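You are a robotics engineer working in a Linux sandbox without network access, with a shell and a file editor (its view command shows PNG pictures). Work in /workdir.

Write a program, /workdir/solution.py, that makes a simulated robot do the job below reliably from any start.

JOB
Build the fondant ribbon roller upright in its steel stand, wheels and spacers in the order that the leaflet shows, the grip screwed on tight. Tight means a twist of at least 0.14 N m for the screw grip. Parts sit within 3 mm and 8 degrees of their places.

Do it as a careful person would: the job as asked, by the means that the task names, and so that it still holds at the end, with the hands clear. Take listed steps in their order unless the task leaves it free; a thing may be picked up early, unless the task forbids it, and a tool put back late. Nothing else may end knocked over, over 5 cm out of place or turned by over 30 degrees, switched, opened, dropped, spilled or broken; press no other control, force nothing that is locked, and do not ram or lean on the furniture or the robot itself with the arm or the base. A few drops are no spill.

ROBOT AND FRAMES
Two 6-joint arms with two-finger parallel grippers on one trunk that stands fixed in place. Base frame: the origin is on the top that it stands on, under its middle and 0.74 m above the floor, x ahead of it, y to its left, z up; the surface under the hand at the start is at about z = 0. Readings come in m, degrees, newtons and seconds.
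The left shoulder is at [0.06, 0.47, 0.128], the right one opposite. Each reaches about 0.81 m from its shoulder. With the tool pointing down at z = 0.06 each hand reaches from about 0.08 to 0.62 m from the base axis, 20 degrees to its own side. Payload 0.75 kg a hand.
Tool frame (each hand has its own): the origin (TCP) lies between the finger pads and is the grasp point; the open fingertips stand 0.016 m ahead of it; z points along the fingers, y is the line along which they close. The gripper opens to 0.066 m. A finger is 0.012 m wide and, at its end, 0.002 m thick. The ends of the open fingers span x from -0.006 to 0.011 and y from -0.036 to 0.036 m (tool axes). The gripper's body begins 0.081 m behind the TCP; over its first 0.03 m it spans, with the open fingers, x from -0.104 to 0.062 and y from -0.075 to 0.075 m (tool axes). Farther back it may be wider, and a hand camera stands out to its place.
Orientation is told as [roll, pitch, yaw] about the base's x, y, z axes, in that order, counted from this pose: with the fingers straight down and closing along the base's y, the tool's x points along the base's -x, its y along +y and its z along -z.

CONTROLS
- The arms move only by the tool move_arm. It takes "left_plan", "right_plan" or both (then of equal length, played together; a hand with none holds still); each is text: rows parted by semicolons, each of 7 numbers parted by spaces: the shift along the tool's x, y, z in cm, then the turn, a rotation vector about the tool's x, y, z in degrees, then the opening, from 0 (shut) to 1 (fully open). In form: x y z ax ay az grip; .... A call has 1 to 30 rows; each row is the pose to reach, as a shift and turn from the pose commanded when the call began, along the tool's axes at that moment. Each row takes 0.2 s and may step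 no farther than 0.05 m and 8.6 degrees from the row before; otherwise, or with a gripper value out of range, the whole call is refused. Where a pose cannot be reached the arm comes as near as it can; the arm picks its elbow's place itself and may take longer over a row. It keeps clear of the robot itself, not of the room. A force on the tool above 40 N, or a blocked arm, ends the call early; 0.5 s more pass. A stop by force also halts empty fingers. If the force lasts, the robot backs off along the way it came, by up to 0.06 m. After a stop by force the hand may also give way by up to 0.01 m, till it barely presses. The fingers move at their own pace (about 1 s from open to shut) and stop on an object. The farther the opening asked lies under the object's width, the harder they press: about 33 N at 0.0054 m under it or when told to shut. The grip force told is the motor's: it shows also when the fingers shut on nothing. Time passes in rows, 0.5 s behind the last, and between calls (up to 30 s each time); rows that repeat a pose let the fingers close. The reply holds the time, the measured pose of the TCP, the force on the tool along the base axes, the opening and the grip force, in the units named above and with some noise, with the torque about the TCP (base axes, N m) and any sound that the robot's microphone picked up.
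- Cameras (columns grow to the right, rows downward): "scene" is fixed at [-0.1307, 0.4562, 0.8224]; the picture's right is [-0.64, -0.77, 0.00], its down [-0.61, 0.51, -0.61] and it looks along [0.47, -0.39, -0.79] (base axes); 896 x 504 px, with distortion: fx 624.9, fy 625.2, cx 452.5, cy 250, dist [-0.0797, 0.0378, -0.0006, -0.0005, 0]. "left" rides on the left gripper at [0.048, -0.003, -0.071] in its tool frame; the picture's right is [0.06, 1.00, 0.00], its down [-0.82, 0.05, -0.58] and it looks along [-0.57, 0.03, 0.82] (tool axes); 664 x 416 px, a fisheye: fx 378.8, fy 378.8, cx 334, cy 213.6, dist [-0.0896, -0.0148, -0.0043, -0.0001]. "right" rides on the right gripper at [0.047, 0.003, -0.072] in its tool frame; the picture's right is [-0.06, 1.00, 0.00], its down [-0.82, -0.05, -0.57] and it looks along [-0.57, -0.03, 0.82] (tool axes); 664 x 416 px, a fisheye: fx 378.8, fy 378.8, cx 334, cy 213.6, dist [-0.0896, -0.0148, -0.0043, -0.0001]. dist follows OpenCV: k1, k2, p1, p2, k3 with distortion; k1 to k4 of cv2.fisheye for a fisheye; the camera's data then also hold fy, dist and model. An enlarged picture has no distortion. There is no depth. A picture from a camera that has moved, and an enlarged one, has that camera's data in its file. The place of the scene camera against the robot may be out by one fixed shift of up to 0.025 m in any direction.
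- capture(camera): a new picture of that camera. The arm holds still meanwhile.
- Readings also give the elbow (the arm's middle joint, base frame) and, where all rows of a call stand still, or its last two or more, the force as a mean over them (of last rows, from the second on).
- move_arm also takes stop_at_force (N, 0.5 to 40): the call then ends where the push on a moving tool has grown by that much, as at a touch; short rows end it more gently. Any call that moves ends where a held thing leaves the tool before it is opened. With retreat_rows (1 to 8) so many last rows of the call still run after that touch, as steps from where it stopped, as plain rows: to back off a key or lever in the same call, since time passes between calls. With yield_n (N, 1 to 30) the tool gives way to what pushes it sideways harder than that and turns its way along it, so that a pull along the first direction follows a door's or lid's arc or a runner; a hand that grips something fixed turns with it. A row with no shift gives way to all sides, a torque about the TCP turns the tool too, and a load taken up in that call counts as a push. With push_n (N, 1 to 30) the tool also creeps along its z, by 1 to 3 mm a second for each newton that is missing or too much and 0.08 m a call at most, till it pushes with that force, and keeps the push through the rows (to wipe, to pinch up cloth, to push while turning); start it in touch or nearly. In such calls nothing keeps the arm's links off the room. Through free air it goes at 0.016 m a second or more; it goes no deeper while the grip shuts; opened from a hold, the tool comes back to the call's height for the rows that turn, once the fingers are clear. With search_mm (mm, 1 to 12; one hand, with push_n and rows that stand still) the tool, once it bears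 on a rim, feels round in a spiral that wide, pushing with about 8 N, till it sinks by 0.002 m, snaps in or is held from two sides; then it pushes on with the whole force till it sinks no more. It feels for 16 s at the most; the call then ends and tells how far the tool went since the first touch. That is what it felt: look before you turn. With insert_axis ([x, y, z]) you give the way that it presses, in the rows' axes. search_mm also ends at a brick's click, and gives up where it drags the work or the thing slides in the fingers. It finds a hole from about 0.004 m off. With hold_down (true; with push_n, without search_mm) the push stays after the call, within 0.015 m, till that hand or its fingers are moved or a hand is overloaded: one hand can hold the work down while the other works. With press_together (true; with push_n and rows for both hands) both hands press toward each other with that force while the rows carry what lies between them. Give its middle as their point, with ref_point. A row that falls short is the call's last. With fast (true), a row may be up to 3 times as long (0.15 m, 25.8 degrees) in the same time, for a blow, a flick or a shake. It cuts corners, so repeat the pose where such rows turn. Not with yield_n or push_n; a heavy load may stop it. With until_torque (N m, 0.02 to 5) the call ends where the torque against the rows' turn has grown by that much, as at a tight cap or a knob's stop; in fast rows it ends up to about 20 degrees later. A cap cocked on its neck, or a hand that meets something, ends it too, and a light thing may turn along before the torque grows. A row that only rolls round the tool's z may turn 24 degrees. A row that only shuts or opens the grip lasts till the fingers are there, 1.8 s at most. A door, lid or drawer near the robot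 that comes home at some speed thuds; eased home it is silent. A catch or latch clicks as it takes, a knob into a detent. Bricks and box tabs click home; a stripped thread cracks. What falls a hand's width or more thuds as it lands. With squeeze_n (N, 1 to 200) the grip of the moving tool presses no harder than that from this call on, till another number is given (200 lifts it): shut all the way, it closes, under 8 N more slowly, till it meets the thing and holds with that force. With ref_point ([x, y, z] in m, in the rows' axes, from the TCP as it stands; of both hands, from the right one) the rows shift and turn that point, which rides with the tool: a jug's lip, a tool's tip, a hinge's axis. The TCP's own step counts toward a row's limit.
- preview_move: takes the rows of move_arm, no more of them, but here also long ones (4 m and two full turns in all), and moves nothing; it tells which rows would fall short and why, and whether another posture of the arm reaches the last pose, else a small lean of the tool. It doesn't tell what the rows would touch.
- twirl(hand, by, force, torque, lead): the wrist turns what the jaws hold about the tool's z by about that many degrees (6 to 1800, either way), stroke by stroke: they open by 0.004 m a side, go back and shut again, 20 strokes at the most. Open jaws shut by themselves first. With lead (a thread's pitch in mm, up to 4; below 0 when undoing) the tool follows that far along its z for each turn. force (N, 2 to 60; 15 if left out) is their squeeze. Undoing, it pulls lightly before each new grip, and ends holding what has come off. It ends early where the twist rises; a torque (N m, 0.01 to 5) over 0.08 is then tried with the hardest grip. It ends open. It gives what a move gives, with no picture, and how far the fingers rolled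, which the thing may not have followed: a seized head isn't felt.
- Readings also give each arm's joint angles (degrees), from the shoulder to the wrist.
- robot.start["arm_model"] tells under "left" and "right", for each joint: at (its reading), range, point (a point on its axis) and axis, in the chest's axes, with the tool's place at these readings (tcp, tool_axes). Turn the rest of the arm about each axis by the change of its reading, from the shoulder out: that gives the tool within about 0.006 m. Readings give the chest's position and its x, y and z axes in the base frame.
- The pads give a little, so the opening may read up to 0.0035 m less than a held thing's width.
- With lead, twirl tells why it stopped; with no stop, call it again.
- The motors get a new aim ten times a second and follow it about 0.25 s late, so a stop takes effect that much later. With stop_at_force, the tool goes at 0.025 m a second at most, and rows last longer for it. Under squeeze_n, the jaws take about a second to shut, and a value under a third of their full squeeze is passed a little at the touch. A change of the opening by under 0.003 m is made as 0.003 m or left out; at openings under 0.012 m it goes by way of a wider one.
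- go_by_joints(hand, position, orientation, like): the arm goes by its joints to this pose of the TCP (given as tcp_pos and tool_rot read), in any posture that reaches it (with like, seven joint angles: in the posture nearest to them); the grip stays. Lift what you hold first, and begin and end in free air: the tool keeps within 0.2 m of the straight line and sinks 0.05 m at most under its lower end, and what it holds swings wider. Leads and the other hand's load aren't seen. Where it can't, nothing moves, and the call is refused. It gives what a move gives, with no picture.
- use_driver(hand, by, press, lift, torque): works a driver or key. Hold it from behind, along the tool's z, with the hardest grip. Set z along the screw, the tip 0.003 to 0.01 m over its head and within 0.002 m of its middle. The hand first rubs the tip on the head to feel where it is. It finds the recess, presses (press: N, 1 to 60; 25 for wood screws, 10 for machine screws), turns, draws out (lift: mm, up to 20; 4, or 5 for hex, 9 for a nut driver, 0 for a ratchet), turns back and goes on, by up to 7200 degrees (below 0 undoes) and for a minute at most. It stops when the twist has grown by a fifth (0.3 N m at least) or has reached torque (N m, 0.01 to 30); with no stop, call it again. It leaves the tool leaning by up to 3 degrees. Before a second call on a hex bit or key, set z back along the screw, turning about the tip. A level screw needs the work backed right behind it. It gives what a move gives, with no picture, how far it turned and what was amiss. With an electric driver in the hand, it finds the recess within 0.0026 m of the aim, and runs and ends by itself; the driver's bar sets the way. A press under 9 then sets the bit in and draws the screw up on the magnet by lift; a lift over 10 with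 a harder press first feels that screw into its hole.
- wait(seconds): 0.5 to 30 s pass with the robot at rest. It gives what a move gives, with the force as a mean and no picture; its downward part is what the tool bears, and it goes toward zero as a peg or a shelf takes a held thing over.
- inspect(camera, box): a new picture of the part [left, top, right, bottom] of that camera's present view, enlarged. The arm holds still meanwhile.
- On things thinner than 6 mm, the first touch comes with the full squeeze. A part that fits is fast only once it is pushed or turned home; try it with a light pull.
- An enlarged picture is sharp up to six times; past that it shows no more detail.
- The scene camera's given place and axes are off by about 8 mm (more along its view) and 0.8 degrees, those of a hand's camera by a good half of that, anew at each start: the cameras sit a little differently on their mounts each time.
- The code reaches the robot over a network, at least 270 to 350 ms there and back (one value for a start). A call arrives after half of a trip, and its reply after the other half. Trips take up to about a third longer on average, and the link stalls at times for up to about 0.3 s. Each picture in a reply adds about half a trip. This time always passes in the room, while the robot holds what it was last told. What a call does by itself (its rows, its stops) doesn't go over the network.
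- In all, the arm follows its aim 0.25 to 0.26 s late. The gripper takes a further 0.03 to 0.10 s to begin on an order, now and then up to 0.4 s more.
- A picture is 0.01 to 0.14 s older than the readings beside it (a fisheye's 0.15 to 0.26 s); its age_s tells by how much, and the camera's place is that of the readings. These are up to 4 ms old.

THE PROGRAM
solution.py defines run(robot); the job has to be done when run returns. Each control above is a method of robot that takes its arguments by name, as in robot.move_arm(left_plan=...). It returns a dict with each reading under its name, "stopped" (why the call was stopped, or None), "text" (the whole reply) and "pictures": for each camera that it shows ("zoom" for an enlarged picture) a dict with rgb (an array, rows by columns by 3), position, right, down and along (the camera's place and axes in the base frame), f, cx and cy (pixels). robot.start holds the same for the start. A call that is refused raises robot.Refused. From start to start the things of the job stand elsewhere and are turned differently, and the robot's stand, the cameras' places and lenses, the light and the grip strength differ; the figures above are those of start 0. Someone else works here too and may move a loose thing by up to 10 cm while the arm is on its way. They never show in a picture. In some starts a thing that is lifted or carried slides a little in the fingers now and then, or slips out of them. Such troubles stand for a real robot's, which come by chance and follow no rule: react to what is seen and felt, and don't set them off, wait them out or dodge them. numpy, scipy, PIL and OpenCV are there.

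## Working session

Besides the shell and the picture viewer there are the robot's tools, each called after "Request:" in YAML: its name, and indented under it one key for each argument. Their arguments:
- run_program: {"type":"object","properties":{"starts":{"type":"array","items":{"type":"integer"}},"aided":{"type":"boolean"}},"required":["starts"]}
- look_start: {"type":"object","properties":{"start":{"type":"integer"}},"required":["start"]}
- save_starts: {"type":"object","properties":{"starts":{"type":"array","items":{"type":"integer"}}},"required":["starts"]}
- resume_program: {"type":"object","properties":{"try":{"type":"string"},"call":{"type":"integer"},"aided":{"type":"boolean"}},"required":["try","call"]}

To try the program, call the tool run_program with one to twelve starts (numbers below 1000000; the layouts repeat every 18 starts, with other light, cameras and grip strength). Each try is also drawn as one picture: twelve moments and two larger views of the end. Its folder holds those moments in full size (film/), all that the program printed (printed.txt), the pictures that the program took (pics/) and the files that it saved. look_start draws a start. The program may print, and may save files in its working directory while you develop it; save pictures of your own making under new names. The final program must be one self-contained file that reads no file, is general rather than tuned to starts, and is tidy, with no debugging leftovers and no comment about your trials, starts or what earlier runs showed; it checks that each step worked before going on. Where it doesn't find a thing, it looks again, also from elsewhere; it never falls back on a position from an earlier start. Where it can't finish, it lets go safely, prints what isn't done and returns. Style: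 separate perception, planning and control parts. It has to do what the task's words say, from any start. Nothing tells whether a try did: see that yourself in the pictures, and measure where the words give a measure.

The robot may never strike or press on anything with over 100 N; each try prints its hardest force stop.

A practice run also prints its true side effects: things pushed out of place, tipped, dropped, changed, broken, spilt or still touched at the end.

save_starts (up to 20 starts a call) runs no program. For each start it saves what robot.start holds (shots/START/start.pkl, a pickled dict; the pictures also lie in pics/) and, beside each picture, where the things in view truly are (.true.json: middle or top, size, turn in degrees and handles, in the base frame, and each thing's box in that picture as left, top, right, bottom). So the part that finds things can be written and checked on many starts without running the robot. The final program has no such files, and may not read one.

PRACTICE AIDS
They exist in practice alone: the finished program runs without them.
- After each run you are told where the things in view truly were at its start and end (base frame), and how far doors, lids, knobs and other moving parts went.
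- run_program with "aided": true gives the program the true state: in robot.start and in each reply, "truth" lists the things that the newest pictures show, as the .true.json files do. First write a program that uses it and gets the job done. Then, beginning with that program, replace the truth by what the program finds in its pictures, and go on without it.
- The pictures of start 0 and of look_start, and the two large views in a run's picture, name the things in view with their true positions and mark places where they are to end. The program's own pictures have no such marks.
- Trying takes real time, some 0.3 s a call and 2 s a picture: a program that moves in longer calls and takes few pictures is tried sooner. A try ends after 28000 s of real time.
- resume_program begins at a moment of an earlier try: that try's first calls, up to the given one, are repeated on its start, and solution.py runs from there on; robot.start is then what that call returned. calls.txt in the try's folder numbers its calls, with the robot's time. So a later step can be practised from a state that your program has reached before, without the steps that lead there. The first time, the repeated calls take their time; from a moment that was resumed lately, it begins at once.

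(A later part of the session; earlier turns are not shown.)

Request:
run_program:
  starts: [2016,2018,2019,2021,2022,2025,2028,2029,2032,2033]

```text
start 2016: the program ran to its end; ended at 1046 s after 427 calls; force stops 0; side effects: none; picture: runs/022_start2016/film.png
truly, at the start (base frame, m): roller spindle middle [0.469, 0.339, 0.077], turned 161.0 degrees; washer middle [0.307, -0.057, 0.022], turned -87.0 degrees; edge wheel middle [0.245, 0.167, 0.023], turned -74.0 degrees; narrow spacer middle [0.179, -0.126, 0.023], turned -87.0 degrees; stitch wheel middle [0.135, 0.223, 0.023], turned -74.0 degrees; medium spacer middle [0.241, -0.061, 0.025], turned -87.0 degrees; stitch wheel middle [0.308, 0.273, 0.023], turned -74.0 degrees; narrow spacer middle [0.245, -0.123, 0.023], turned -87.0 degrees; edge wheel middle [0.158, 0.142, 0.023], turned -74.0 degrees; wide spacer middle [0.311, -0.119, 0.03], turned -87.0 degrees; wavy wheel middle [0.221, 0.248, 0.023], turned -74.0 degrees; washer middle [0.175, -0.064, 0.022], turned -87.0 degrees; screw grip middle [0.306, -0.006, 0.015], turned -103.0 degrees; centre rod middle [0.246, -0.209, 0.099], turned 90.0 degrees; spacer peg board middle [0.279, -0.09, 0.015], turned -87.0 degrees; long dowel straw middle [0.246, -0.255, 0.067], turned 90.0 degrees
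truly, at the end (base frame, m): roller spindle middle [0.298, 0.07, 0.085], turned 177.0 degrees; edge wheel middle [0.298, 0.07, 0.077], turned -122.0 degrees; stitch wheel middle [0.298, 0.07, 0.103], turned -65.0 degrees; medium spacer middle [0.298, 0.069, 0.096], turned -88.0 degrees; stitch wheel middle [0.298, 0.07, 0.088], turned -122.0 degrees; narrow spacer middle [0.298, 0.07, 0.082], turned 75.0 degrees; edge wheel middle [0.298, 0.07, 0.114], turned -61.0 degrees; wide spacer middle [0.298, 0.07, 0.127], turned 150.0 degrees; wavy wheel middle [0.298, 0.07, 0.139], turned -138.0 degrees; washer middle [0.298, 0.07, 0.144], turned -56.0 degrees; screw grip middle [0.298, 0.07, 0.172], turned -93.0 degrees; pinstriped tier middle [0.308, -0.54, 0.054], turned -90.0 degrees; long dowel straw middle [0.246, -0.347, 0.067], turned 90.0 degrees; long dowel straw middle [0.2, -0.347, 0.067], turned 90.0 degrees; screw ring middle [0.253, 0.437, 0.013], turned 90.0 degrees; screw ring middle [0.323, 0.437, 0.013], turned 90.0 degrees
The screw grip took a twist of 0.22 N m.
The roller is built.

start 2018: the program ran to its end; ended at 991 s after 420 calls; force stops 0; side effects: none; picture: runs/022_start2018/film.png
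truly, at the start (base frame, m): roller spindle middle [0.196, 0.143, 0.077], turned -33.0 degrees; washer middle [0.371, -0.027, 0.022], turned -93.0 degrees; edge wheel middle [0.383, 0.192, 0.023], turned -86.0 degrees; narrow spacer middle [0.236, -0.081, 0.023], turned -93.0 degrees; stitch wheel middle [0.287, 0.269, 0.023], turned -86.0 degrees; medium spacer middle [0.305, -0.023, 0.025], turned -93.0 degrees; stitch wheel middle [0.466, 0.282, 0.023], turned -86.0 degrees; narrow spacer middle [0.302, -0.085, 0.023], turned -93.0 degrees; edge wheel middle [0.293, 0.185, 0.023], turned -86.0 degrees; wide spacer middle [0.368, -0.089, 0.03], turned -93.0 degrees; wavy wheel middle [0.377, 0.275, 0.023], turned -86.0 degrees; washer middle [0.24, -0.019, 0.022], turned -93.0 degrees; screw grip middle [0.447, 0.034, 0.015], turned 124.0 degrees; centre rod middle [0.296, -0.209, 0.099], turned 90.0 degrees; spacer peg board middle [0.34, -0.056, 0.015], turned -93.0 degrees; short dowel straw middle [0.25, -0.209, 0.049], turned 90.0 degrees
truly, at the end (base frame, m): roller spindle middle [0.348, 0.07, 0.085], turned -3.0 degrees; edge wheel middle [0.348, 0.07, 0.114], turned -90.0 degrees; stitch wheel middle [0.348, 0.07, 0.088], turned -103.0 degrees; medium spacer middle [0.348, 0.07, 0.096], turned -84.0 degrees; stitch wheel middle [0.348, 0.07, 0.103], turned -106.0 degrees; narrow spacer middle [0.348, 0.07, 0.082], turned -68.0 degrees; edge wheel middle [0.348, 0.07, 0.077], turned -120.0 degrees; wide spacer middle [0.348, 0.07, 0.127], turned -95.0 degrees; wavy wheel middle [0.348, 0.07, 0.139], turned -120.0 degrees; washer middle [0.348, 0.07, 0.144], turned -61.0 degrees; screw grip middle [0.348, 0.07, 0.172], turned 15.0 degrees; pinstriped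 tier middle [0.358, -0.54, 0.054], turned -90.0 degrees; long dowel straw middle [0.25, -0.347, 0.067], turned 90.0 degrees; long dowel straw middle [0.296, -0.347, 0.067], turned 90.0 degrees; screw ring middle [0.233, 0.437, 0.013], turned 90.0 degrees; screw ring middle [0.303, 0.437, 0.013], turned 90.0 degrees
The screw grip took a twist of 0.25 N m.
The roller is built.

start 2019: the program ran to its end; ended at 1083 s after 463 calls; force stops 0; side effects: none; picture: runs/022_start2019/film.png
truly, at the start (base frame, m): roller spindle middle [0.185, 0.041, 0.077], turned 27.0 degrees; washer middle [0.265, -0.05, 0.022], turned -90.0 degrees; edge wheel middle [0.367, 0.182, 0.023], turned -77.0 degrees; narrow spacer middle [0.133, -0.112, 0.023], turned -90.0 degrees; stitch wheel middle [0.26, 0.243, 0.023], turned -77.0 degrees; medium spacer middle [0.199, -0.05, 0.025], turned -90.0 degrees; stitch wheel middle [0.435, 0.285, 0.023], turned -77.0 degrees; narrow spacer middle [0.199, -0.112, 0.023], turned -90.0 degrees; edge wheel middle [0.279, 0.162, 0.023], turned -77.0 degrees; wide spacer middle [0.265, -0.112, 0.03], turned -90.0 degrees; wavy wheel middle [0.347, 0.264, 0.023], turned -77.0 degrees; washer middle [0.133, -0.05, 0.022], turned -90.0 degrees; screw grip middle [0.338, -0.161, 0.019], turned -42.0 degrees; centre rod middle [0.296, -0.209, 0.099], turned 90.0 degrees; long dowel straw middle [0.296, -0.255, 0.067], turned 90.0 degrees; wheel peg board middle [0.357, 0.223, 0.018], turned -77.0 degrees
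truly, at the end (base frame, m): roller spindle middle [0.348, 0.07, 0.085], turned 87.0 degrees; edge wheel middle [0.348, 0.07, 0.114], turned -171.0 degrees; stitch wheel middle [0.348, 0.07, 0.103], turned -93.0 degrees; medium spacer middle [0.348, 0.07, 0.096], turned -67.0 degrees; stitch wheel middle [0.348, 0.07, 0.088], turned -110.0 degrees; narrow spacer middle [0.347, 0.07, 0.082], turned -67.0 degrees; edge wheel middle [0.348, 0.07, 0.077], turned -53.0 degrees; wide spacer middle [0.348, 0.07, 0.127], turned -77.0 degrees; wavy wheel middle [0.348, 0.07, 0.139], turned -50.0 degrees; washer middle [0.348, 0.07, 0.144], turned -100.0 degrees; screw grip middle [0.348, 0.07, 0.172], turned 123.0 degrees; pinstriped tier middle [0.358, -0.54, 0.054], turned -90.0 degrees; long dowel straw middle [0.25, -0.347, 0.067], turned 90.0 degrees; long dowel straw middle [0.296, -0.347, 0.067], turned 90.0 degrees; screw ring middle [0.233, 0.437, 0.013], turned 90.0 degrees; screw ring middle [0.303, 0.437, 0.013], turned 90.0 degrees
The screw grip took a twist of 0.22 N m.
The roller is built.

start 2021: the program ran to its end; ended at 1142 s after 498 calls; force stops 1, the hardest at 40 N; side effects: none; picture: runs/022_start2021/film.png
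truly, at the start (base frame, m): roller spindle middle [0.172, 0.276, 0.077], turned -5.0 degrees; washer middle [0.321, -0.021, 0.022], turned -74.0 degrees; edge wheel middle [0.357, 0.18, 0.023], turned -90.0 degrees; narrow spacer middle [0.21, -0.116, 0.023], turned -74.0 degrees; stitch wheel middle [0.266, 0.263, 0.023], turned -90.0 degrees; medium spacer middle [0.257, -0.038, 0.025], turned -74.0 degrees; stitch wheel middle [0.446, 0.264, 0.023], turned -90.0 degrees; narrow spacer middle [0.274, -0.098, 0.023], turned -74.0 degrees; edge wheel middle [0.267, 0.179, 0.023], turned -90.0 degrees; wide spacer middle [0.337, -0.08, 0.03], turned -74.0 degrees; wavy wheel middle [0.356, 0.264, 0.023], turned -90.0 degrees; washer middle [0.194, -0.056, 0.022], turned -74.0 degrees; screw grip middle [0.305, 0.093, 0.015], turned 157.0 degrees; spacer peg board middle [0.3, -0.059, 0.015], turned -74.0 degrees; centre rod middle [0.296, -0.209, 0.099], turned 90.0 degrees; short dowel straw middle [0.25, -0.209, 0.049], turned 90.0 degrees
truly, at the end (base frame, m): roller spindle middle [0.348, 0.07, 0.085], turned -2.0 degrees; washer middle [0.348, 0.07, 0.072], turned -72.0 degrees; edge wheel middle [0.348, 0.07, 0.077], turned -105.0 degrees; narrow spacer middle [0.348, 0.07, 0.109], turned -50.0 degrees; stitch wheel middle [0.348, 0.07, 0.103], turned -108.0 degrees; medium spacer middle [0.348, 0.07, 0.096], turned -47.0 degrees; stitch wheel middle [0.348, 0.07, 0.088], turned -138.0 degrees; narrow spacer middle [0.348, 0.07, 0.082], turned -50.0 degrees; edge wheel middle [0.348, 0.07, 0.114], turned -153.0 degrees; wide spacer middle [0.348, 0.07, 0.127], turned -60.0 degrees; wavy wheel middle [0.348, 0.07, 0.139], turned -152.0 degrees;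 washer middle [0.348, 0.07, 0.144], turned -44.0 degrees; screw grip middle [0.348, 0.07, 0.172], turned 179.0 degrees; pinstriped tier middle [0.358, -0.54, 0.054], turned -90.0 degrees; long dowel straw middle [0.25, -0.347, 0.067], turned 90.0 degrees; long dowel straw middle [0.296, -0.347, 0.067], turned 90.0 degrees
Step 13: the left arm stopped: stopped in row 4 (left hand): the force on the tool passed its limit at 40 N (the readings are from after the stop); the commanded pose is now the measured one.
The screw grip took a twist of 0.21 N m.
The roller is built.

start 2022: the program ran to its end; ended at 1106 s after 467 calls; force stops 0; side effects: none; picture: runs/022_start2022/film.png
truly, at the start (base frame, m): roller spindle middle [0.433, 0.098, 0.016], turned -174.0 degrees; washer middle [0.243, -0.008, 0.022], turned -85.0 degrees; edge wheel middle [0.316, 0.247, 0.023], turned -89.0 degrees; narrow spacer middle [0.117, -0.082, 0.023], turned -85.0 degrees; stitch wheel middle [0.224, 0.329, 0.023], turned -89.0 degrees; medium spacer middle [0.177, -0.014, 0.025], turned -85.0 degrees; stitch wheel middle [0.404, 0.333, 0.023], turned -89.0 degrees; narrow spacer middle [0.183, -0.076, 0.023], turned -85.0 degrees; edge wheel middle [0.226, 0.245, 0.023], turned -89.0 degrees; wide spacer middle [0.248, -0.07, 0.03], turned -85.0 degrees; wavy wheel middle [0.314, 0.331, 0.023], turned -89.0 degrees; washer middle [0.111, -0.02, 0.022], turned -85.0 degrees; screw grip middle [0.359, 0.141, 0.015], turned 137.0 degrees; pinstriped tier middle [0.308, -0.49, 0.054], turned -90.0 degrees; cake leaflet middle [0.582, -0.32, 0.133], turned -90.0 degrees; long dowel straw middle [0.246, -0.297, 0.067], turned 90.0 degrees
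truly, at the end (base frame, m): roller spindle middle [0.298, 0.12, 0.085], turned 177.0 degrees; edge wheel middle [0.298, 0.12, 0.077], turned -147.0 degrees; stitch wheel middle [0.298, 0.12, 0.088], turned -108.0 degrees; medium spacer middle [0.298, 0.12, 0.096], turned -58.0 degrees; stitch wheel middle [0.298, 0.12, 0.103], turned -106.0 degrees; edge wheel middle [0.298, 0.12, 0.114], turned -136.0 degrees; wide spacer middle [0.298, 0.12, 0.127], turned -121.0 degrees; wavy wheel middle [0.298, 0.12, 0.139], turned -150.0 degrees; washer middle [0.298, 0.12, 0.144], turned -179.0 degrees; screw grip middle [0.298, 0.12, 0.172], turned -48.0 degrees; pinstriped tier middle [0.308, -0.49, 0.054], turned -90.0 degrees; screw ring middle [0.253, 0.487, 0.013], turned 90.0 degrees; nozzle cover middle [0.253, 0.417, 0.021], turned 90.0 degrees; screw ring middle [0.323, 0.487, 0.013], turned 90.0 degrees; nozzle cover middle [0.323, 0.417, 0.021], turned 90.0 degrees; screw ring middle [0.183, 0.487, 0.013], turned 90.0 degrees
The screw grip took a twist of 0.25 N m.
The roller is built.

start 2025: the program ran to its end; ended at 993 s after 439 calls; force stops 0; side effects: none; picture: runs/022_start2025/film.png
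truly, at the start (base frame, m): roller spindle middle [0.365, 0.149, 0.077], turned -97.0 degrees; washer middle [0.291, 0.012, 0.022], turned -79.0 degrees; edge wheel middle [0.303, 0.259, 0.023], turned -89.0 degrees; narrow spacer middle [0.174, -0.075, 0.023], turned -79.0 degrees; stitch wheel middle [0.212, 0.342, 0.023], turned -89.0 degrees; medium spacer middle [0.227, -0.001, 0.025], turned -79.0 degrees; stitch wheel middle [0.392, 0.344, 0.023], turned -89.0 degrees; narrow spacer middle [0.239, -0.062, 0.023], turned -79.0 degrees; edge wheel middle [0.213, 0.258, 0.023], turned -89.0 degrees; wide spacer middle [0.304, -0.049, 0.03], turned -79.0 degrees; wavy wheel middle [0.302, 0.343, 0.023], turned -89.0 degrees; washer middle [0.162, -0.014, 0.022], turned -79.0 degrees; screw grip middle [0.123, 0.11, 0.015], turned -129.0 degrees; pinstriped tier middle [0.308, -0.49, 0.054], turned -90.0 degrees; nozzle cover middle [0.323, 0.417, 0.021], turned 90.0 degrees; wheel peg board middle [0.302, 0.301, 0.018], turned -89.0 degrees
truly, at the end (base frame, m): roller spindle middle [0.298, 0.12, 0.085], turned -93.0 degrees; edge wheel middle [0.298, 0.12, 0.077], turned -111.0 degrees; stitch wheel middle [0.298, 0.12, 0.103], turned -110.0 degrees; medium spacer middle [0.298, 0.12, 0.096], turned -126.0 degrees; stitch wheel middle [0.298, 0.12, 0.088], turned -126.0 degrees; edge wheel middle [0.298, 0.12, 0.114], turned -96.0 degrees; wide spacer middle [0.298, 0.12, 0.127], turned -132.0 degrees; wavy wheel middle [0.298, 0.12, 0.139], turned -60.0 degrees; washer middle [0.298, 0.12, 0.144], turned -52.0 degrees; screw grip middle [0.298, 0.12, 0.172], turned -171.0 degrees; pinstriped tier middle [0.308, -0.49, 0.054], turned -90.0 degrees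; screw ring middle [0.253, 0.487, 0.013], turned 90.0 degrees; nozzle cover middle [0.253, 0.417, 0.021], turned 90.0 degrees; screw ring middle [0.323, 0.487, 0.013], turned 90.0 degrees; screw ring middle [0.183, 0.487, 0.013], turned 90.0 degrees; nozzle cover middle [0.323, 0.417, 0.021], turned 90.0 degrees
The screw grip took a twist of 0.22 N m.
The roller is built.

start 2028: the program ran to its end; ended at 1184 s after 476 calls; force stops 0; side effects: none; picture: runs/022_start2028/film.png
truly, at the start (base frame, m): roller spindle middle [0.428, 0.024, 0.087], turned -158.0 degrees; washer middle [0.291, -0.124, 0.022], turned -116.0 degrees; edge wheel middle [0.304, 0.061, 0.023], turned -96.0 degrees; narrow spacer middle [0.146, -0.121, 0.023], turned -116.0 degrees; stitch wheel middle [0.223, 0.154, 0.023], turned -96.0 degrees; medium spacer middle [0.232, -0.095, 0.025], turned -116.0 degrees; stitch wheel middle [0.402, 0.135, 0.023], turned -96.0 degrees; narrow spacer middle [0.205, -0.15, 0.023], turned -116.0 degrees; edge wheel middle [0.214, 0.07, 0.023], turned -96.0 degrees; wide spacer middle [0.264, -0.18, 0.03], turned -116.0 degrees; wavy wheel middle [0.312, 0.144, 0.023], turned -96.0 degrees; washer middle [0.173, -0.065, 0.022], turned -116.0 degrees; screw grip middle [0.432, -0.085, 0.015], turned -155.0 degrees; centre rod middle [0.246, -0.309, 0.099], turned 90.0 degrees; long dowel straw middle [0.246, -0.355, 0.067], turned 90.0 degrees; short dowel straw middle [0.2, -0.309, 0.049], turned 90.0 degrees
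truly, at the end (base frame, m): roller spindle middle [0.298, -0.03, 0.085], turned 178.0 degrees; edge wheel middle [0.298, -0.03, 0.114], turned -113.0 degrees; stitch wheel middle [0.298, -0.03, 0.088], turned -101.0 degrees; medium spacer middle [0.298, -0.03, 0.096], turned 115.0 degrees; stitch wheel middle [0.298, -0.03, 0.103], turned -113.0 degrees; narrow spacer middle [0.298, -0.03, 0.082], turned -162.0 degrees; edge wheel middle [0.298, -0.03, 0.077], turned -127.0 degrees; wide spacer middle [0.298, -0.03, 0.127], turned -60.0 degrees; wavy wheel middle [0.298, -0.03, 0.139], turned -71.0 degrees; washer middle [0.298, -0.03, 0.144], turned -122.0 degrees; screw grip middle [0.298, -0.03, 0.172], turned 48.0 degrees; long dowel straw middle [0.246, -0.447, 0.067], turned 90.0 degrees; long dowel straw middle [0.2, -0.447, 0.067], turned 90.0 degrees; long dowel straw middle [0.246, -0.401, 0.067], turned 90.0 degrees; long dowel straw middle [0.246, -0.355, 0.067], turned 90.0 degrees; short dowel straw middle [0.2, -0.401, 0.049], turned 90.0 degrees
The screw grip took a twist of 0.26 N m.
The roller is built.

start 2029: the program ran to its end; ended at 1066 s after 418 calls; force stops 0; side effects: none; picture: runs/022_start2029/film.png
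truly, at the start (base frame, m): roller spindle middle [0.433, 0.104, 0.087], turned 11.0 degrees; washer middle [0.336, -0.156, 0.022], turned -87.0 degrees; edge wheel middle [0.306, 0.091, 0.023], turned -96.0 degrees; narrow spacer middle [0.207, -0.224, 0.023], turned -87.0 degrees; stitch wheel middle [0.225, 0.183, 0.023], turned -96.0 degrees; medium spacer middle [0.27, -0.16, 0.025], turned -87.0 degrees; stitch wheel middle [0.404, 0.166, 0.023], turned -96.0 degrees; narrow spacer middle [0.273, -0.221, 0.023], turned -87.0 degrees; edge wheel middle [0.217, 0.1, 0.023], turned -96.0 degrees; wide spacer middle [0.339, -0.218, 0.03], turned -87.0 degrees; wavy wheel middle [0.314, 0.175, 0.023], turned -96.0 degrees; washer middle [0.204, -0.163, 0.022], turned -87.0 degrees; screw grip middle [0.135, -0.252, 0.015], turned 164.0 degrees; grass tier middle [0.383, -0.385, 0.031], turned -90.0 degrees; cake leaflet middle [0.582, -0.47, 0.133], turned -90.0 degrees; wheel peg board middle [0.31, 0.133, 0.018], turned -96.0 degrees
truly, at the end (base frame, m): roller spindle middle [0.298, -0.03, 0.085], turned -92.0 degrees; edge wheel middle [0.298, -0.03, 0.077], turned -99.0 degrees; stitch wheel middle [0.298, -0.03, 0.103], turned -99.0 degrees; medium spacer middle [0.298, -0.03, 0.096], turned -45.0 degrees; stitch wheel middle [0.298, -0.03, 0.088], turned -113.0 degrees; narrow spacer middle [0.298, -0.03, 0.082], turned -142.0 degrees; edge wheel middle [0.298, -0.03, 0.114], turned -100.0 degrees; wide spacer middle [0.298, -0.03, 0.127], turned -30.0 degrees; wavy wheel middle [0.298, -0.03, 0.139], turned -113.0 degrees; washer middle [0.298, -0.03, 0.144], turned -121.0 degrees; screw grip middle [0.298, -0.03, 0.172], turned 175.0 degrees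; long dowel straw middle [0.246, -0.447, 0.067], turned 90.0 degrees; long dowel straw middle [0.2, -0.447, 0.067], turned 90.0 degrees; long dowel straw middle [0.246, -0.401, 0.067], turned 90.0 degrees; long dowel straw middle [0.246, -0.355, 0.067], turned 90.0 degrees; centre rod middle [0.246, -0.309, 0.099], turned 90.0 degrees
The screw grip took a twist of 0.25 N m.
The roller is built.

start 2032: the program ran to its end; ended at 1007 s after 428 calls; force stops 0; side effects: none; picture: runs/022_start2032/film.png
truly, at the start (base frame, m): roller spindle middle [0.507, 0.141, 0.077], turned 1.0 degrees; washer middle [0.344, -0.039, 0.022], turned -93.0 degrees; edge wheel middle [0.358, 0.188, 0.023], turned -90.0 degrees; narrow spacer middle [0.209, -0.095, 0.023], turned -93.0 degrees; stitch wheel middle [0.268, 0.272, 0.023], turned -90.0 degrees; medium spacer middle [0.278, -0.036, 0.025], turned -93.0 degrees; stitch wheel middle [0.448, 0.272, 0.023], turned -90.0 degrees; narrow spacer middle [0.275, -0.098, 0.023], turned -93.0 degrees; edge wheel middle [0.268, 0.188, 0.023], turned -90.0 degrees; wide spacer middle [0.341, -0.101, 0.03], turned -93.0 degrees; wavy wheel middle [0.358, 0.272, 0.023], turned -90.0 degrees; washer middle [0.212, -0.033, 0.022], turned -93.0 degrees; screw grip middle [0.449, 0.097, 0.015], turned 136.0 degrees; centre rod middle [0.296, -0.209, 0.099], turned 90.0 degrees; wheel peg board middle [0.358, 0.23, 0.018], turned -90.0 degrees; spacer peg board middle [0.312, -0.069, 0.015], turned -93.0 degrees
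truly, at the end (base frame, m): roller spindle middle [0.348, 0.07, 0.085], turned -2.0 degrees; edge wheel middle [0.348, 0.07, 0.114], turned -108.0 degrees; narrow spacer middle [0.348, 0.07, 0.109], turned -67.0 degrees; stitch wheel middle [0.348, 0.07, 0.103], turned -108.0 degrees; medium spacer middle [0.348, 0.07, 0.096], turned -55.0 degrees; stitch wheel middle [0.348, 0.07, 0.088], turned -109.0 degrees; narrow spacer middle [0.348, 0.07, 0.082], turned -68.0 degrees; edge wheel middle [0.348, 0.07, 0.077], turned -67.0 degrees; wide spacer middle [0.348, 0.07, 0.127], turned -81.0 degrees; wavy wheel middle [0.348, 0.07, 0.139], turned -64.0 degrees; washer middle [0.348, 0.07, 0.144], turned -70.0 degrees; screw grip middle [0.348, 0.07, 0.172], turned 167.0 degrees; pinstriped tier middle [0.358, -0.54, 0.054], turned -90.0 degrees; long dowel straw middle [0.25, -0.347, 0.067], turned 90.0 degrees; long dowel straw middle [0.296, -0.347, 0.067], turned 90.0 degrees; screw ring middle [0.233, 0.437, 0.013], turned 90.0 degrees
The screw grip took a twist of 0.22 N m.
The roller is built.

start 2033: the program ran to its end; ended at 1046 s after 446 calls; force stops 0; side effects: none; picture: runs/022_start2033/film.png
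truly, at the start (base frame, m): roller spindle middle [0.393, 0.032, 0.077], turned 65.0 degrees; washer middle [0.323, -0.055, 0.022], turned -92.0 degrees; edge wheel middle [0.303, 0.192, 0.023], turned -96.0 degrees; narrow spacer middle [0.188, -0.112, 0.023], turned -92.0 degrees; stitch wheel middle [0.222, 0.285, 0.023], turned -96.0 degrees; medium spacer middle [0.257, -0.053, 0.025], turned -92.0 degrees; stitch wheel middle [0.401, 0.266, 0.023], turned -96.0 degrees; narrow spacer middle [0.254, -0.115, 0.023], turned -92.0 degrees; edge wheel middle [0.213, 0.202, 0.023], turned -96.0 degrees; wide spacer middle [0.32, -0.117, 0.03], turned -92.0 degrees; wavy wheel middle [0.311, 0.276, 0.023], turned -96.0 degrees; washer middle [0.191, -0.05, 0.022], turned -92.0 degrees; screw grip middle [0.231, 0.09, 0.015], turned -154.0 degrees; centre rod middle [0.246, -0.209, 0.099], turned 90.0 degrees; spacer peg board middle [0.292, -0.085, 0.015], turned -92.0 degrees; wheel peg board middle [0.307, 0.234, 0.018], turned -96.0 degrees
truly, at the end (base frame, m): roller spindle middle [0.298, 0.07, 0.085], turned -2.0 degrees; washer middle [0.298, 0.07, 0.072], turned -33.0 degrees; edge wheel middle [0.298, 0.07, 0.077], turned -112.0 degrees; stitch wheel middle [0.298, 0.07, 0.103], turned -110.0 degrees; medium spacer middle [0.298, 0.07, 0.096], turned -91.0 degrees; stitch wheel middle [0.298, 0.07, 0.088], turned -98.0 degrees; edge wheel middle [0.297, 0.07, 0.114], turned -158.0 degrees; wide spacer middle [0.297, 0.07, 0.127], turned 147.0 degrees; wavy wheel middle [0.298, 0.07, 0.139], turned -113.0 degrees; washer middle [0.298, 0.07, 0.144], turned -64.0 degrees; screw grip middle [0.298, 0.07, 0.172], turned -56.0 degrees; pinstriped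 tier middle [0.308, -0.54, 0.054], turned -90.0 degrees; long dowel straw middle [0.246, -0.347, 0.067], turned 90.0 degrees; long dowel straw middle [0.2, -0.347, 0.067], turned 90.0 degrees; screw ring middle [0.253, 0.437, 0.013], turned 90.0 degrees; screw ring middle [0.323, 0.437, 0.013], turned 90.0 degrees
The screw grip took a twist of 0.23 N m.
The roller is built.
```

```bash
cd /workdir && for d in runs/022_*; do echo "== $d"; cat $d/printed.txt; done; ls runs/022_start2021 runs/022_start2021/film; grep -n -i "stop" runs/022_start2021/calls.txt | head -20
```

```text
== runs/022_start2016
The screw grip took a twist of 0.22 N m.
The roller is built.
== runs/022_start2018
The screw grip took a twist of 0.25 N m.
The roller is built.
== runs/022_start2019
The screw grip took a twist of 0.22 N m.
The roller is built.
== runs/022_start2021
Step 13: the left arm stopped: stopped in row 4 (left hand): the force on the tool passed its limit at 40 N (the readings are from after the stop); the commanded pose is now the measured one.
The screw grip took a twist of 0.21 N m.
The roller is built.
== runs/022_start2022
The screw grip took a twist of 0.25 N m.
The roller is built.
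== runs/022_start2025
The screw grip took a twist of 0.22 N m.
The roller is built.
== runs/022_start2028
The screw grip took a twist of 0.26 N m.
The roller is built.
== runs/022_start2029
The screw grip took a twist of 0.25 N m.
The roller is built.
== runs/022_start2032
The screw grip took a twist of 0.22 N m.
The roller is built.
== runs/022_start2033
The screw grip took a twist of 0.23 N m.
The roller is built.
runs/022_start2021:
calls.txt
film
film.png
pics
printed.txt
solution.py

runs/022_start2021/film:
00_0s.png
01_40s.png
02_75s.png
03_126s.png
04_196s.png
05_281s.png
06_356s.png
07_494s.png
08_613s.png
09_861s.png
10_1021s.png
11_1142s.png
```

View /workdir/runs/022_start2021/film.png

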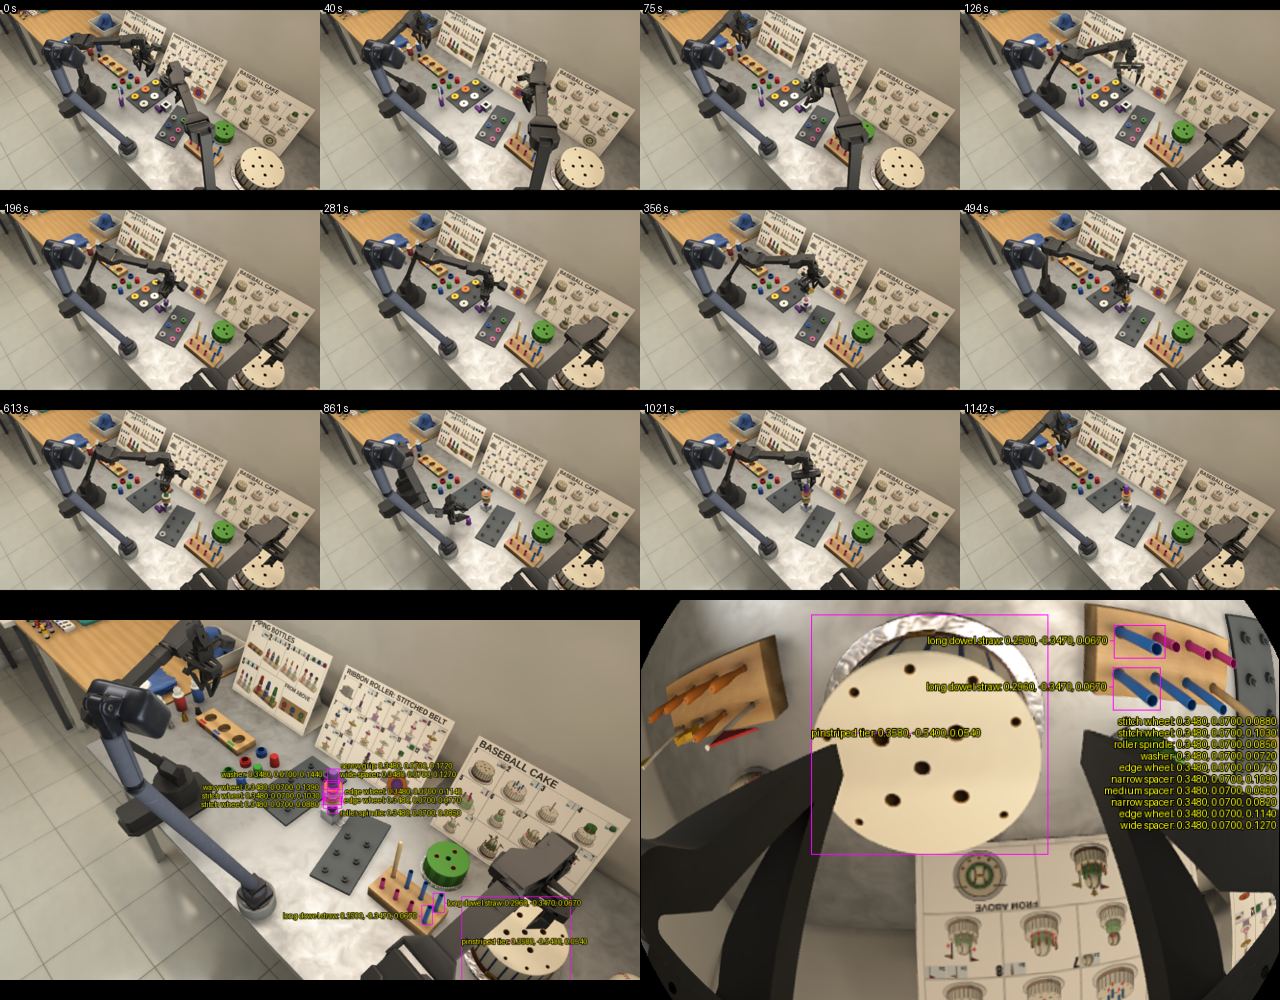

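```bash
cd /workdir && awk '{print substr($0,1,230)}' runs/022_start2021/calls.txt | sed -n '330,440p'; ls runs/022_start2021/pics | tail -60 | grep png | tr '\n' ' '
```

```text
330 666.5 s move_arm
331 666.9 s capture
332 680.9 s move_arm
333 686.2 s move_arm
334 686.6 s capture
335 688.4 s move_arm
336 689.8 s move_arm
337 691.6 s move_arm
338 692.7 s go_by_joints
339 694.1 s move_arm
340 700.2 s move_arm
341 706.0 s move_arm
342 710.6 s move_arm
343 711.0 s capture
344 713.2 s move_arm
345 713.5 s capture
346 716.8 s move_arm
347 717.1 s capture
348 719.1 s move_arm
349 719.4 s capture
350 723.6 s move_arm
351 723.9 s capture
352 725.9 s move_arm
353 726.3 s capture
354 731.0 s move_arm
355 731.4 s capture
356 733.3 s move_arm
357 733.8 s capture
358 740.1 s move_arm
359 740.5 s capture
360 742.6 s move_arm
361 742.9 s capture
362 746.5 s move_arm
363 746.8 s capture
364 748.9 s move_arm
365 749.3 s capture
366 754.8 s move_arm
367 760.7 s move_arm
368 761.0 s capture
369 763.1 s move_arm
370 763.4 s capture
371 766.7 s move_arm
372 767.1 s capture
373 769.0 s move_arm
374 769.4 s capture
375 772.3 s move_arm
376 772.7 s capture
377 774.7 s move_arm
378 775.1 s capture
379 779.2 s move_arm
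380 779.6 s capture
381 781.5 s move_arm
382 781.8 s capture
383 788.0 s move_arm
384 788.3 s capture
385 790.5 s move_arm
386 790.8 s capture
387 794.5 s move_arm
388 794.9 s capture
389 797.0 s move_arm
390 797.4 s capture
391 817.4 s move_arm
392 822.8 s move_arm
393 823.1 s capture
394 825.2 s move_arm
395 826.4 s move_arm
396 827.7 s move_arm
397 829.0 s move_arm
398 830.3 s move_arm
399 831.5 s move_arm
400 833.2 s move_arm
401 834.4 s move_arm
402 835.7 s move_arm
403 837.0 s move_arm
404 838.2 s move_arm
405 839.5 s move_arm
406 841.2 s move_arm
407 843.6 s move_arm
408 848.7 s move_arm
409 852.8 s move_arm
410 853.2 s capture
411 855.0 s move_arm
412 857.0 s move_arm
413 858.5 s move_arm
414 860.6 s move_arm
415 867.9 s move_arm
416 868.3 s capture
417 870.4 s move_arm
418 871.7 s move_arm
419 873.4 s move_arm
420 874.6 s move_arm
421 875.9 s move_arm
422 877.5 s move_arm
423 880.0 s move_arm
424 885.8 s move_arm
425 886.1 s capture
426 888.1 s move_arm
427 888.5 s capture
428 891.3 s move_arm
429 892.6 s move_arm
430 894.4 s move_arm
431 895.6 s move_arm
432 901.2 s move_arm
433 902.8 s wait
434 904.2 s move_arm
435 910.7 s move_arm
436 913.0 s move_arm
437 923.3 s move_arm
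438 924.6 s wait
439 926.4 s move_arm
440 932.9 s move_arm
385_left.png 387_left.png 389_left.png 391_left.png 394_left.png 396_left.png 398_left.png 400_left.png 402_left.png 404_left.png 406_left.png 408_left.png 411_right.png 414_right.png 416_right.png 418_right.png 420_right.png 422_right.png 424_right.png 426_right.png 428_right.png 430_right.png 432_right.png 434_right.png 438_left.png 455_left.png 462_left.png 471_left.png 473_left.png 548_left.png 
```

```bash
cd /workdir && ls src && wc -l src/* && cat dev/t52.py
```

```text
a_head.py
b_geometry.py
c_shapes.py
d_view.py
e_rings.py
f_calib.py
g_parts.py
h_clutter.py
k_room.py
l_grasps.py
m_paths.py
n_looks.py
p_control.py
s_job.py
z_run.py
    37 src/a_head.py
   132 src/b_geometry.py
   206 src/c_shapes.py
   220 src/d_view.py
    73 src/e_rings.py
   121 src/f_calib.py
   267 src/g_parts.py
    52 src/h_clutter.py
   152 src/k_room.py
   169 src/l_grasps.py
    69 src/m_paths.py
    50 src/n_looks.py
   290 src/p_control.py
   361 src/s_job.py
    12 src/z_run.py
  2211 total
exec(open('/workdir/dev/lib.py').read())
run=sys.argv[1]; ims=[]
for k in sys.argv[2:]:
    f=glob.glob(f'/workdir/runs/{run}/pics/{k}_*.png')[0]
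    im=cv2.resize(np.array(Image.open(f).convert('RGB')),(498,312)); cv2.putText(im,f.split('/')[-1],(3,16),0,.6,(255,0,0),2); ims.append(im)
mont(ims,3,'/tmp/o.png')
```

```bash
cd /workdir && cat src/s_job.py
```

```text
# ----------------------------------------------------------------------------
# The job
# ----------------------------------------------------------------------------

ATTEMPTS = 7  # for each part
STROKE = 110 * DEG  # while screwing, the last joint goes from minus this to plus this
SNUG, TIGHT_ENOUGH, TIGHT = 0.08, 0.16, 0.21  # N m; the job asks for at least 0.14


class Job:
    def __init__(self, robot):
        self.failures = (Trouble, robot.Refused, ValueError)  # ValueError: a picture with nothing usable in it
        self.arms = [Arm(robot, side) for side in ("left", "right")]
        self.chains = [arm.chain for arm in self.arms]
        self.middle = np.array([0.28, 0.0, PEG_SEAT])  # of the work
        self.scene = self.busy = self.hold = None
        self.tips = {"left": [], "right": []}  # where each hand has seen the rod's tip

    # Getting about

    def heights(self):
        return self.scene.heights(without=self.hold and self.hold.part)

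    def travel(self, arm, joints):
        """Brings one arm to a posture, after parking the other one."""
        if self.busy not in (None, arm):
            self.park(self.busy)
        self.busy = arm
        if np.abs(joints - arm.joints()).max() < DEG:
            return
        if self.scene is None:
            path = sweep(arm.chain, [arm.joints(), joints])
        else:
            path = route(arm.chain, self.heights(), arm.joints(), joints, arm.width(), self.hold and self.hold.load())
        arm.follow(path)
        if length((arm.pose() - arm.chain.pose(joints))[:3, 3]) > 0.025:
            raise Trouble(f"the {arm.side} hand did not get where it was sent")

    def park(self, arm):
        self.travel(arm, parking_posture(arm))
        self.busy = None

    # Looking round

    def visit(self, arm, aim, station):
        """Two views from a station, a sidestep apart; none if it is out of reach."""
        views = []
        for joints in station_postures(arm, aim, station):
            self.travel(arm, joints)
            views.append(arm.look())
        return views

    def look_at(self, part, arm, tool, rise):
        """A view of a part from about this far above a tool pose."""
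        self.travel(arm, lookout(arm, self.heights(), tool, [rise], to_world(part.pose, skin(part.kind)[0][::5])))
        return arm.look()

    def survey(self):
        """The first look round, which also calibrates the arms."""
        surveyor, views = Surveyor([arm.calibration for arm in self.arms]), []
        left, right = self.arms
        for arm in self.arms:
            self.park(arm)
        rounds = [[(left, STATIONS[0]), (right, STATIONS[0])]]
        rounds += [[(arm, station) for station in STATIONS[1:]] for arm in (right, left)]
        for stops in rounds:
            for arm, station in stops:
                for view in self.visit(arm, self.middle, station):
                    views.append(view)
                    surveyor.add(view)
            known = [mark.place for mark in surveyor.landmarks if len(mark.seen) > 1]
            if len(known) > 4:
                self.middle = (np.min(known, 0) + np.max(known, 0)) / 2
        self.map_out(views, [Part(mark.kind, frame(mark.place)) for mark in surveyor.rings()])

    def look_again(self):
        """Finds anew where everything loose is, and whether the next part has got to its place after all."""
        scene, views = self.scene, []
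        for arm in sorted(self.arms, key=lambda arm: arm is not self.busy):
            for station in STATIONS:
                views += self.visit(arm, self.middle, station)
        if not scene.built:
            scene.place_stand(find_stand(views))
        kind, seat = ORDER[len(scene.built)], scene.seat()
        rises = np.arange(0, scene.tip()[2] - seat[2, 3], 3 * MM) if kind is GRIP else [0]
        self.map_out(views, [Part(kind, shifted(seat, UP * rise)) for rise in rises] + scene.loose)
        for part in scene.loose:
            if part.kind is kind and kind is not GRIP and np.allclose(part.pose[2], seat[2]) and scene.on_axis(part):
                scene.add_built(part)

    def map_out(self, views, guesses):
        """Makes the scene from the views; while something is missing, it looks from further places too."""
        scene, loose = self.scene, []
        for further in [[]] + FURTHER_LOOKS:
            for x, y, yaw in further:
                views += self.visit(self.arms[y < 0], np.array([x, y, PEG_SEAT]), (0, 0, yaw, -15, 0))
            if scene is None:
                stand = find_stand(views)
                if stand is None:
                    continue
                scene = Scene(stand)
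            wanted = ORDER[len(scene.built):]
            loose = find_parts(wanted, loose + guesses, views, [scene.stand] + scene.built, scene.refuted)
            if len(loose) == len(wanted):
                break
        if scene is None:
            raise Trouble("the stand was not found")
        scene.update(loose, find_clutter(list(zip(views[::2], views[1::2]))))
        self.scene = scene
        trace("map", parts=len(loose), views=len(views), odd=[(p.kind.name, p.pose[:3, 3] / MM, p.pose[:3, 2]) for p in loose if not scene.on_peg(p)])

    # Taking and putting down

    def grasp(self, part, step):
        """Looks at a part from above, then shuts the fingers on it as the step says."""
        arm, kind = self.arms[step.arm], part.kind
        arm.opening = opening_for(step.grasp) / FULL_GAP
        view, others = self.look_at(part, arm, step.tool, HOVER), shapes_near(part, self.scene.parts())
        fit = refit(kind, part.pose, [view], 2.5, others)
        trace("take", view, kind, fit, part.pose, others, arm=arm.side, tilt=np.arccos(-step.tool[2, 2]) / DEG, rest=step.rest is not None)
        if likeness(kind, fit, [view], others) < PLAUSIBLE:
            self.scene.refuted.append(part)
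            raise Trouble(f"the {kind.name} is not where it was")
        if upright(part.pose):
            tool = shifted(step.tool, fit.pose[:3, 3] - part.pose[:3, 3])
        else:
            tool = fit.pose @ inverse(part.pose) @ step.tool
        part.pose, pinch = fit.pose, to_world(tool, PINCH)
        if length((arm.pose() - tool)[:2, 3]) > 0.012:
            self.travel(arm, arm.above(tool, HOVER))
        arm.glide(arm.chain.pose(arm.above(tool, 0.015)))
        arm.centre(PINCH, pinch)
        arm.glide(frame(pinch, tool[:3, :3] if step.grasp is SCREWING_GRASP else arm.pose()[:3, :3]) @ frame(-PINCH), 0.005)
        arm.centre(PINCH, pinch)
        arm.set_fingers(0.0)
        trace("shut", miss=(to_world(arm.pose(), PINCH) - pinch) / MM, gap=arm.gap())
        self.hold = Hold(arm, part, step)
        if not self.hold.firm():
            raise Trouble(f"the fingers did not get the {kind.name}")

    def let_go(self, rise):
        hold, self.hold = self.hold, None
        hold.arm.set_fingers(opening_for(hold.grasp))
        hold.arm.rise(rise)

    def placing(self, goal, spins=SPINS):
        hold = self.hold
        return best_placing(hold.arm.chain, self.heights(), goal, hold.held, opening_for(hold.grasp), spins)

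    def put_down(self, rests, blind=False):
        """Lets go of the held part in one of these resting poses, or as little above it as the fingers allow."""
        hold, arm = self.hold, self.hold.arm
        drops = np.repeat(np.arange(5) * 4 * MM, len(rests))
        poses = shifted(np.reshape(rests * 5, (-1, 4, 4)), np.outer(drops, UP))
        pose = self.placing(Goal(poses, poses[:, 2, 3] + HOVER, drops))
        self.travel(arm, arm.above(hold.tool_for(pose), HOVER))
        if not blind:
            hold.check()
        arm.glide(shifted(hold.tool_for(pose), UP * 0.012))
        arm.glide(shifted(hold.tool_for(pose), -UP * MM), 0.003)
        rest = min(rests, key=lambda rest: length((rest - pose)[:2, 2:].ravel()))
        hold.part.pose = shifted(rest, (hold.pose() - pose)[:3, 3] * [1, 1, 0])
        trace("down", miss=(hold.pose() - pose)[:3, 3] / MM, drop=(pose - rest)[2, 3] / MM)
        self.let_go(HOVER)

    def set_aside(self):
        """Puts the held part on a free spot of the top: any way that it will rest, or else as it hangs in the fingers."""
        kind, heights = self.hold.part.kind, self.heights()
        try:
            self.put_down(resting_poses(kind, heights), blind=True)
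        except NoRoom:
            self.put_down(hanging_poses(kind, self.hold.held, heights), blind=True)

    def fetch(self, kind, goal):
        """Gets a part of this kind into a hand that can bring it to the goal, regrasping it where need be."""
        for _ in range(5):
            if self.hold is None:
                part = next((part for part in self.scene.loose if part.kind is kind), None)
                if part is None:
                    raise Trouble(f"no loose {kind.name} was found")
                self.grasp(part, plan_step(self.chains, self.scene, part, goal))
                self.hold.arm.rise(HOVER, 0.008)
            if self.hold.rest is None:
                return
            self.put_down([self.hold.rest])
        raise Trouble(f"the {kind.name} could not be taken the right way")

    # Building

    def look_past(self, pose, points):
        """Brings the held part near a pose, with points beyond it in sight; checks the part and returns the view."""
        hold = self.hold
        self.travel(hold.arm, lookout(hold.arm, self.heights(), hold.tool_for(pose), (0.015, 0.03, 0.05), points, hold))
        return hold.check()

    def into_stand(self, goal):
        """Lowers the held spindle's shank into the stand's socket."""
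        hold, stand = self.hold, self.scene.stand
        rim = to_world(stand.pose, circle(0.03, STAND.height, 12)[0])
        for _ in range(2):  # the first look tells how to turn the wrist
            pose = self.placing(goal, SPINS[::6])
            over = frame(np.r_[pose[:2, 3], STAND.height + 6 * MM], pose[:3, :3])
            self.look_past(over, rim)
            view = hold.check_shank(rim)
        fit = fit_shape(STAND.shape, stand.pose, [view], freedom((1.5, 1.5, 0), (0, 0, 1)), [(SPINDLE.shape, hold.pose())])
        trace("stand", view, STAND, fit, stand.pose)
        if fit.support < 0.2:
            raise Trouble("the stand is not where it was")
        hold.bring_over(fit.pose @ inverse(stand.pose) @ over, check=False)
        hold.lower(STAND.height - 0.011)
        if hold.pose()[2, 3] > STAND.height - 5 * MM:
            trace("rim", miss=(hold.pose() - pose)[:3, 3] / MM)
            hold.arm.feel_for_hole()
        hold.check_below(STAND.height - 5 * MM, stand)
        hold.lower(pose[2, 3])
        hold.check_below(STAND.height - 0.012, stand)

    def over_rod(self, goal):
        """Brings the held part's hole to just over the rod's tip; returns the height at which to let go."""
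        hold, tip, axes = self.hold, self.scene.tip(), self.placing(goal)[:3, :3]
        view = self.look_past(frame(tip + UP * 5 * MM, axes), tip + circle(9 * MM, -2 * MM, 12)[0])
        pose = self.placing(goal._replace(poses=frame(goal.poses[:, :3, 3], axes)), SPINS[:1])
        fit = fit_shape(ROD_TIP, frame(tip), [view], freedom((2, 2, 0)), [(hold.part.kind.shape, view.tool @ hold.held)])
        trace("tip", view, ROD_TIP, fit, frame(tip), drop=(pose - self.scene.seat())[2, 3] / MM)
        sightings = self.tips[hold.arm.side]
        sightings.append(fit.pose[:3, 3])
        usual = np.median(sightings[-5:], 0)
        hold.bring_over(frame(usual + np.clip(sightings[-1] - usual, -0.7 * MM, 0.7 * MM) + UP * 5 * MM, axes))
        return pose[2, 3]

    def onto_rod(self, goal):
        """Lowers the held ring over the rod's tip and, if it has gone on, further along the rod."""
        height, tip = self.over_rod(goal), self.scene.tip()[2]
        self.hold.lower(max(height, tip - 0.011))
        self.hold.check_below(tip - 2.5 * MM, self.scene.built[0])
        self.hold.lower(height)
        trace("low", miss=(self.hold.pose()[2, 3] - height) / MM)

    def confirm(self, part, arm, least):
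        """Sees that a part lies in its place, with at least this likeness."""
        scene = self.scene
        part.pose, others = scene.seat(), [(other.kind.shape, other.pose) for other in scene.built[:1] or [scene.stand]]
        view = self.look_at(part, arm, arm.pose(), 0.0)
        fit = fit_shape(part.kind.shape, part.pose, [view], freedom((1.5, 1.5, 2)), others)
        trace("built", view, part.kind, fit, part.pose, others)
        if likeness(part.kind, fit, [view], others) < least or (fit.pose - part.pose)[2, 3] > 4 * MM:
            raise Trouble(f"the {part.kind.name} is not seen in its place")
        scene.add_built(part)

    def mount(self, kind):
        """Brings the spindle or a ring to its place."""
        goal = goal_of(kind, self.scene)
        self.fetch(kind, goal)
        part, arm = self.hold.part, self.hold.arm
        (self.into_stand if kind is SPINDLE else self.onto_rod)(goal)
        self.let_go(self.scene.tip()[2] + 0.045 - arm.pose()[2, 3])
        self.confirm(part, arm, LIKELY / 2)  # it has just been seen going in

    def set_on_rod(self, goal):
        """Sets the held grip on the rod with a light push; if the hole has missed, it stays above the tip."""
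        hold, height = self.hold, self.over_rod(goal)
        checkpoint(self, "over")
        hold.lower(height - 4 * MM)
        trace("set", miss=(hold.pose()[:3, 3] - self.scene.tip()) / MM)
        allowance = (0.7 + 0.5 * hold.setbacks) * MM  # the same result again points to an error in the arm's own height
        if hold.pose()[2, 3] > self.scene.tip()[2] + allowance:
            raise Trouble("the screw grip did not go onto the rod")

    def screw_down(self):
        """Turns the grip stroke by stroke with a light squeeze until it bites, then tightens it; returns the twist."""
        hold, arm = self.hold, self.hold.arm
        start = np.r_[arm.chain.joints(hold.part.pose @ SCREWING_GRASP.pose, stretch=True)[:5], -STROKE]
        snug = False
        for _ in range(18):
            if snug:
                twist = hold.tighten(TIGHT)
                if twist >= TIGHT_ENOUGH:
                    return twist
                snug = twist > SNUG
            else:
                snug = arm.screw(hold.pose(), STROKE - arm.joints()[5], until_torque=SNUG) or arm.twist() > SNUG
                trace("stroke", snug=snug, spin=arm.joints()[5] / DEG, at=(hold.pose() - self.scene.seat())[:3, 3] / MM, twist=arm.reply[arm.side + "_torque"][2], gap=arm.gap())
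            hold.take_anew(start, 200 if snug else 15)
        raise Trouble("the screw grip does not come tight")

    def screw_on_grip(self):
        """Sets the grip on the rod, unless it is there already, and screws it tight."""
        scene, goal = self.scene, goal_of(GRIP, self.scene)
        started = [part for part in scene.loose if scene.on_axis(part)]
        if self.hold is None and started:
            self.grasp(started[0], plan_regrip(self.chains, scene, started[0]))
        else:
            self.fetch(GRIP, goal)
            self.set_on_rod(goal)
        grip, arm = self.hold.part, self.hold.arm
        grip.pose = frame(np.r_[scene.axis[:2, 3], self.hold.pose()[2, 3]])
        try:
            twist = self.screw_down()
        finally:
            self.let_go(HOVER)
        self.confirm(grip, arm, PLAUSIBLE)
        print(f"The screw grip took a twist of {twist:.2f} N m.")

    # Setbacks

    def get_clear(self):
        """Lifts the working hand away from the work, with the part if it still holds that."""
        arm = self.busy
        if arm is not None:
            if not (self.hold and self.hold.firm()):
                self.hold = None
                arm.set_fingers(np.clip(arm.gap() + 0.016, 0.04, FULL_GAP))
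            if arm.pose()[2, 3] < 0.2:
                arm.rise(0.22 - arm.pose()[2, 3], 0.008)

    def recover(self):
        """After a setback: a part that sits well in the hand gets two more tries; else all is looked at again."""
        self.get_clear()
        if self.hold:
            self.hold.setbacks += 1
            if self.hold.setbacks < 3 and not self.hold.askew():
                return
            self.set_aside()
        for arm in self.arms:
            arm.opening = 1.0
        self.look_again()

    def reach_stage(self, count):
        """Works, with several attempts, until the scene is known and the first count parts are in their places."""
        for attempt in range(ATTEMPTS):
            try:
                if self.scene is None:
                    self.survey()
                elif attempt:
                    self.recover()
                if len(self.scene.built) < count:
                    kind = ORDER[count - 1]
                    self.screw_on_grip() if kind is GRIP else self.mount(kind)
                return
            except self.failures as trouble:
                print(f"Step {count}: {trouble}.")
                trace("trouble", job=self)
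        raise Trouble(f"the {ORDER[count - 1].name} could not be put in its place")

    def withdraw(self):
        """Puts down whatever is still held, and takes the hands away."""
        for attempt in range(3):
            try:
                if self.hold or attempt:
                    self.get_clear()
                if self.hold:
                    self.set_aside()
                if self.busy:
                    self.park(self.busy)
                return
            except self.failures as trouble:
                print(f"Withdrawing: {trouble}.")

    def undone(self):
        """The names of the parts that are not in their places."""
        return [kind.name for kind in ORDER[len(self.scene.built) if self.scene else 0:]]
```

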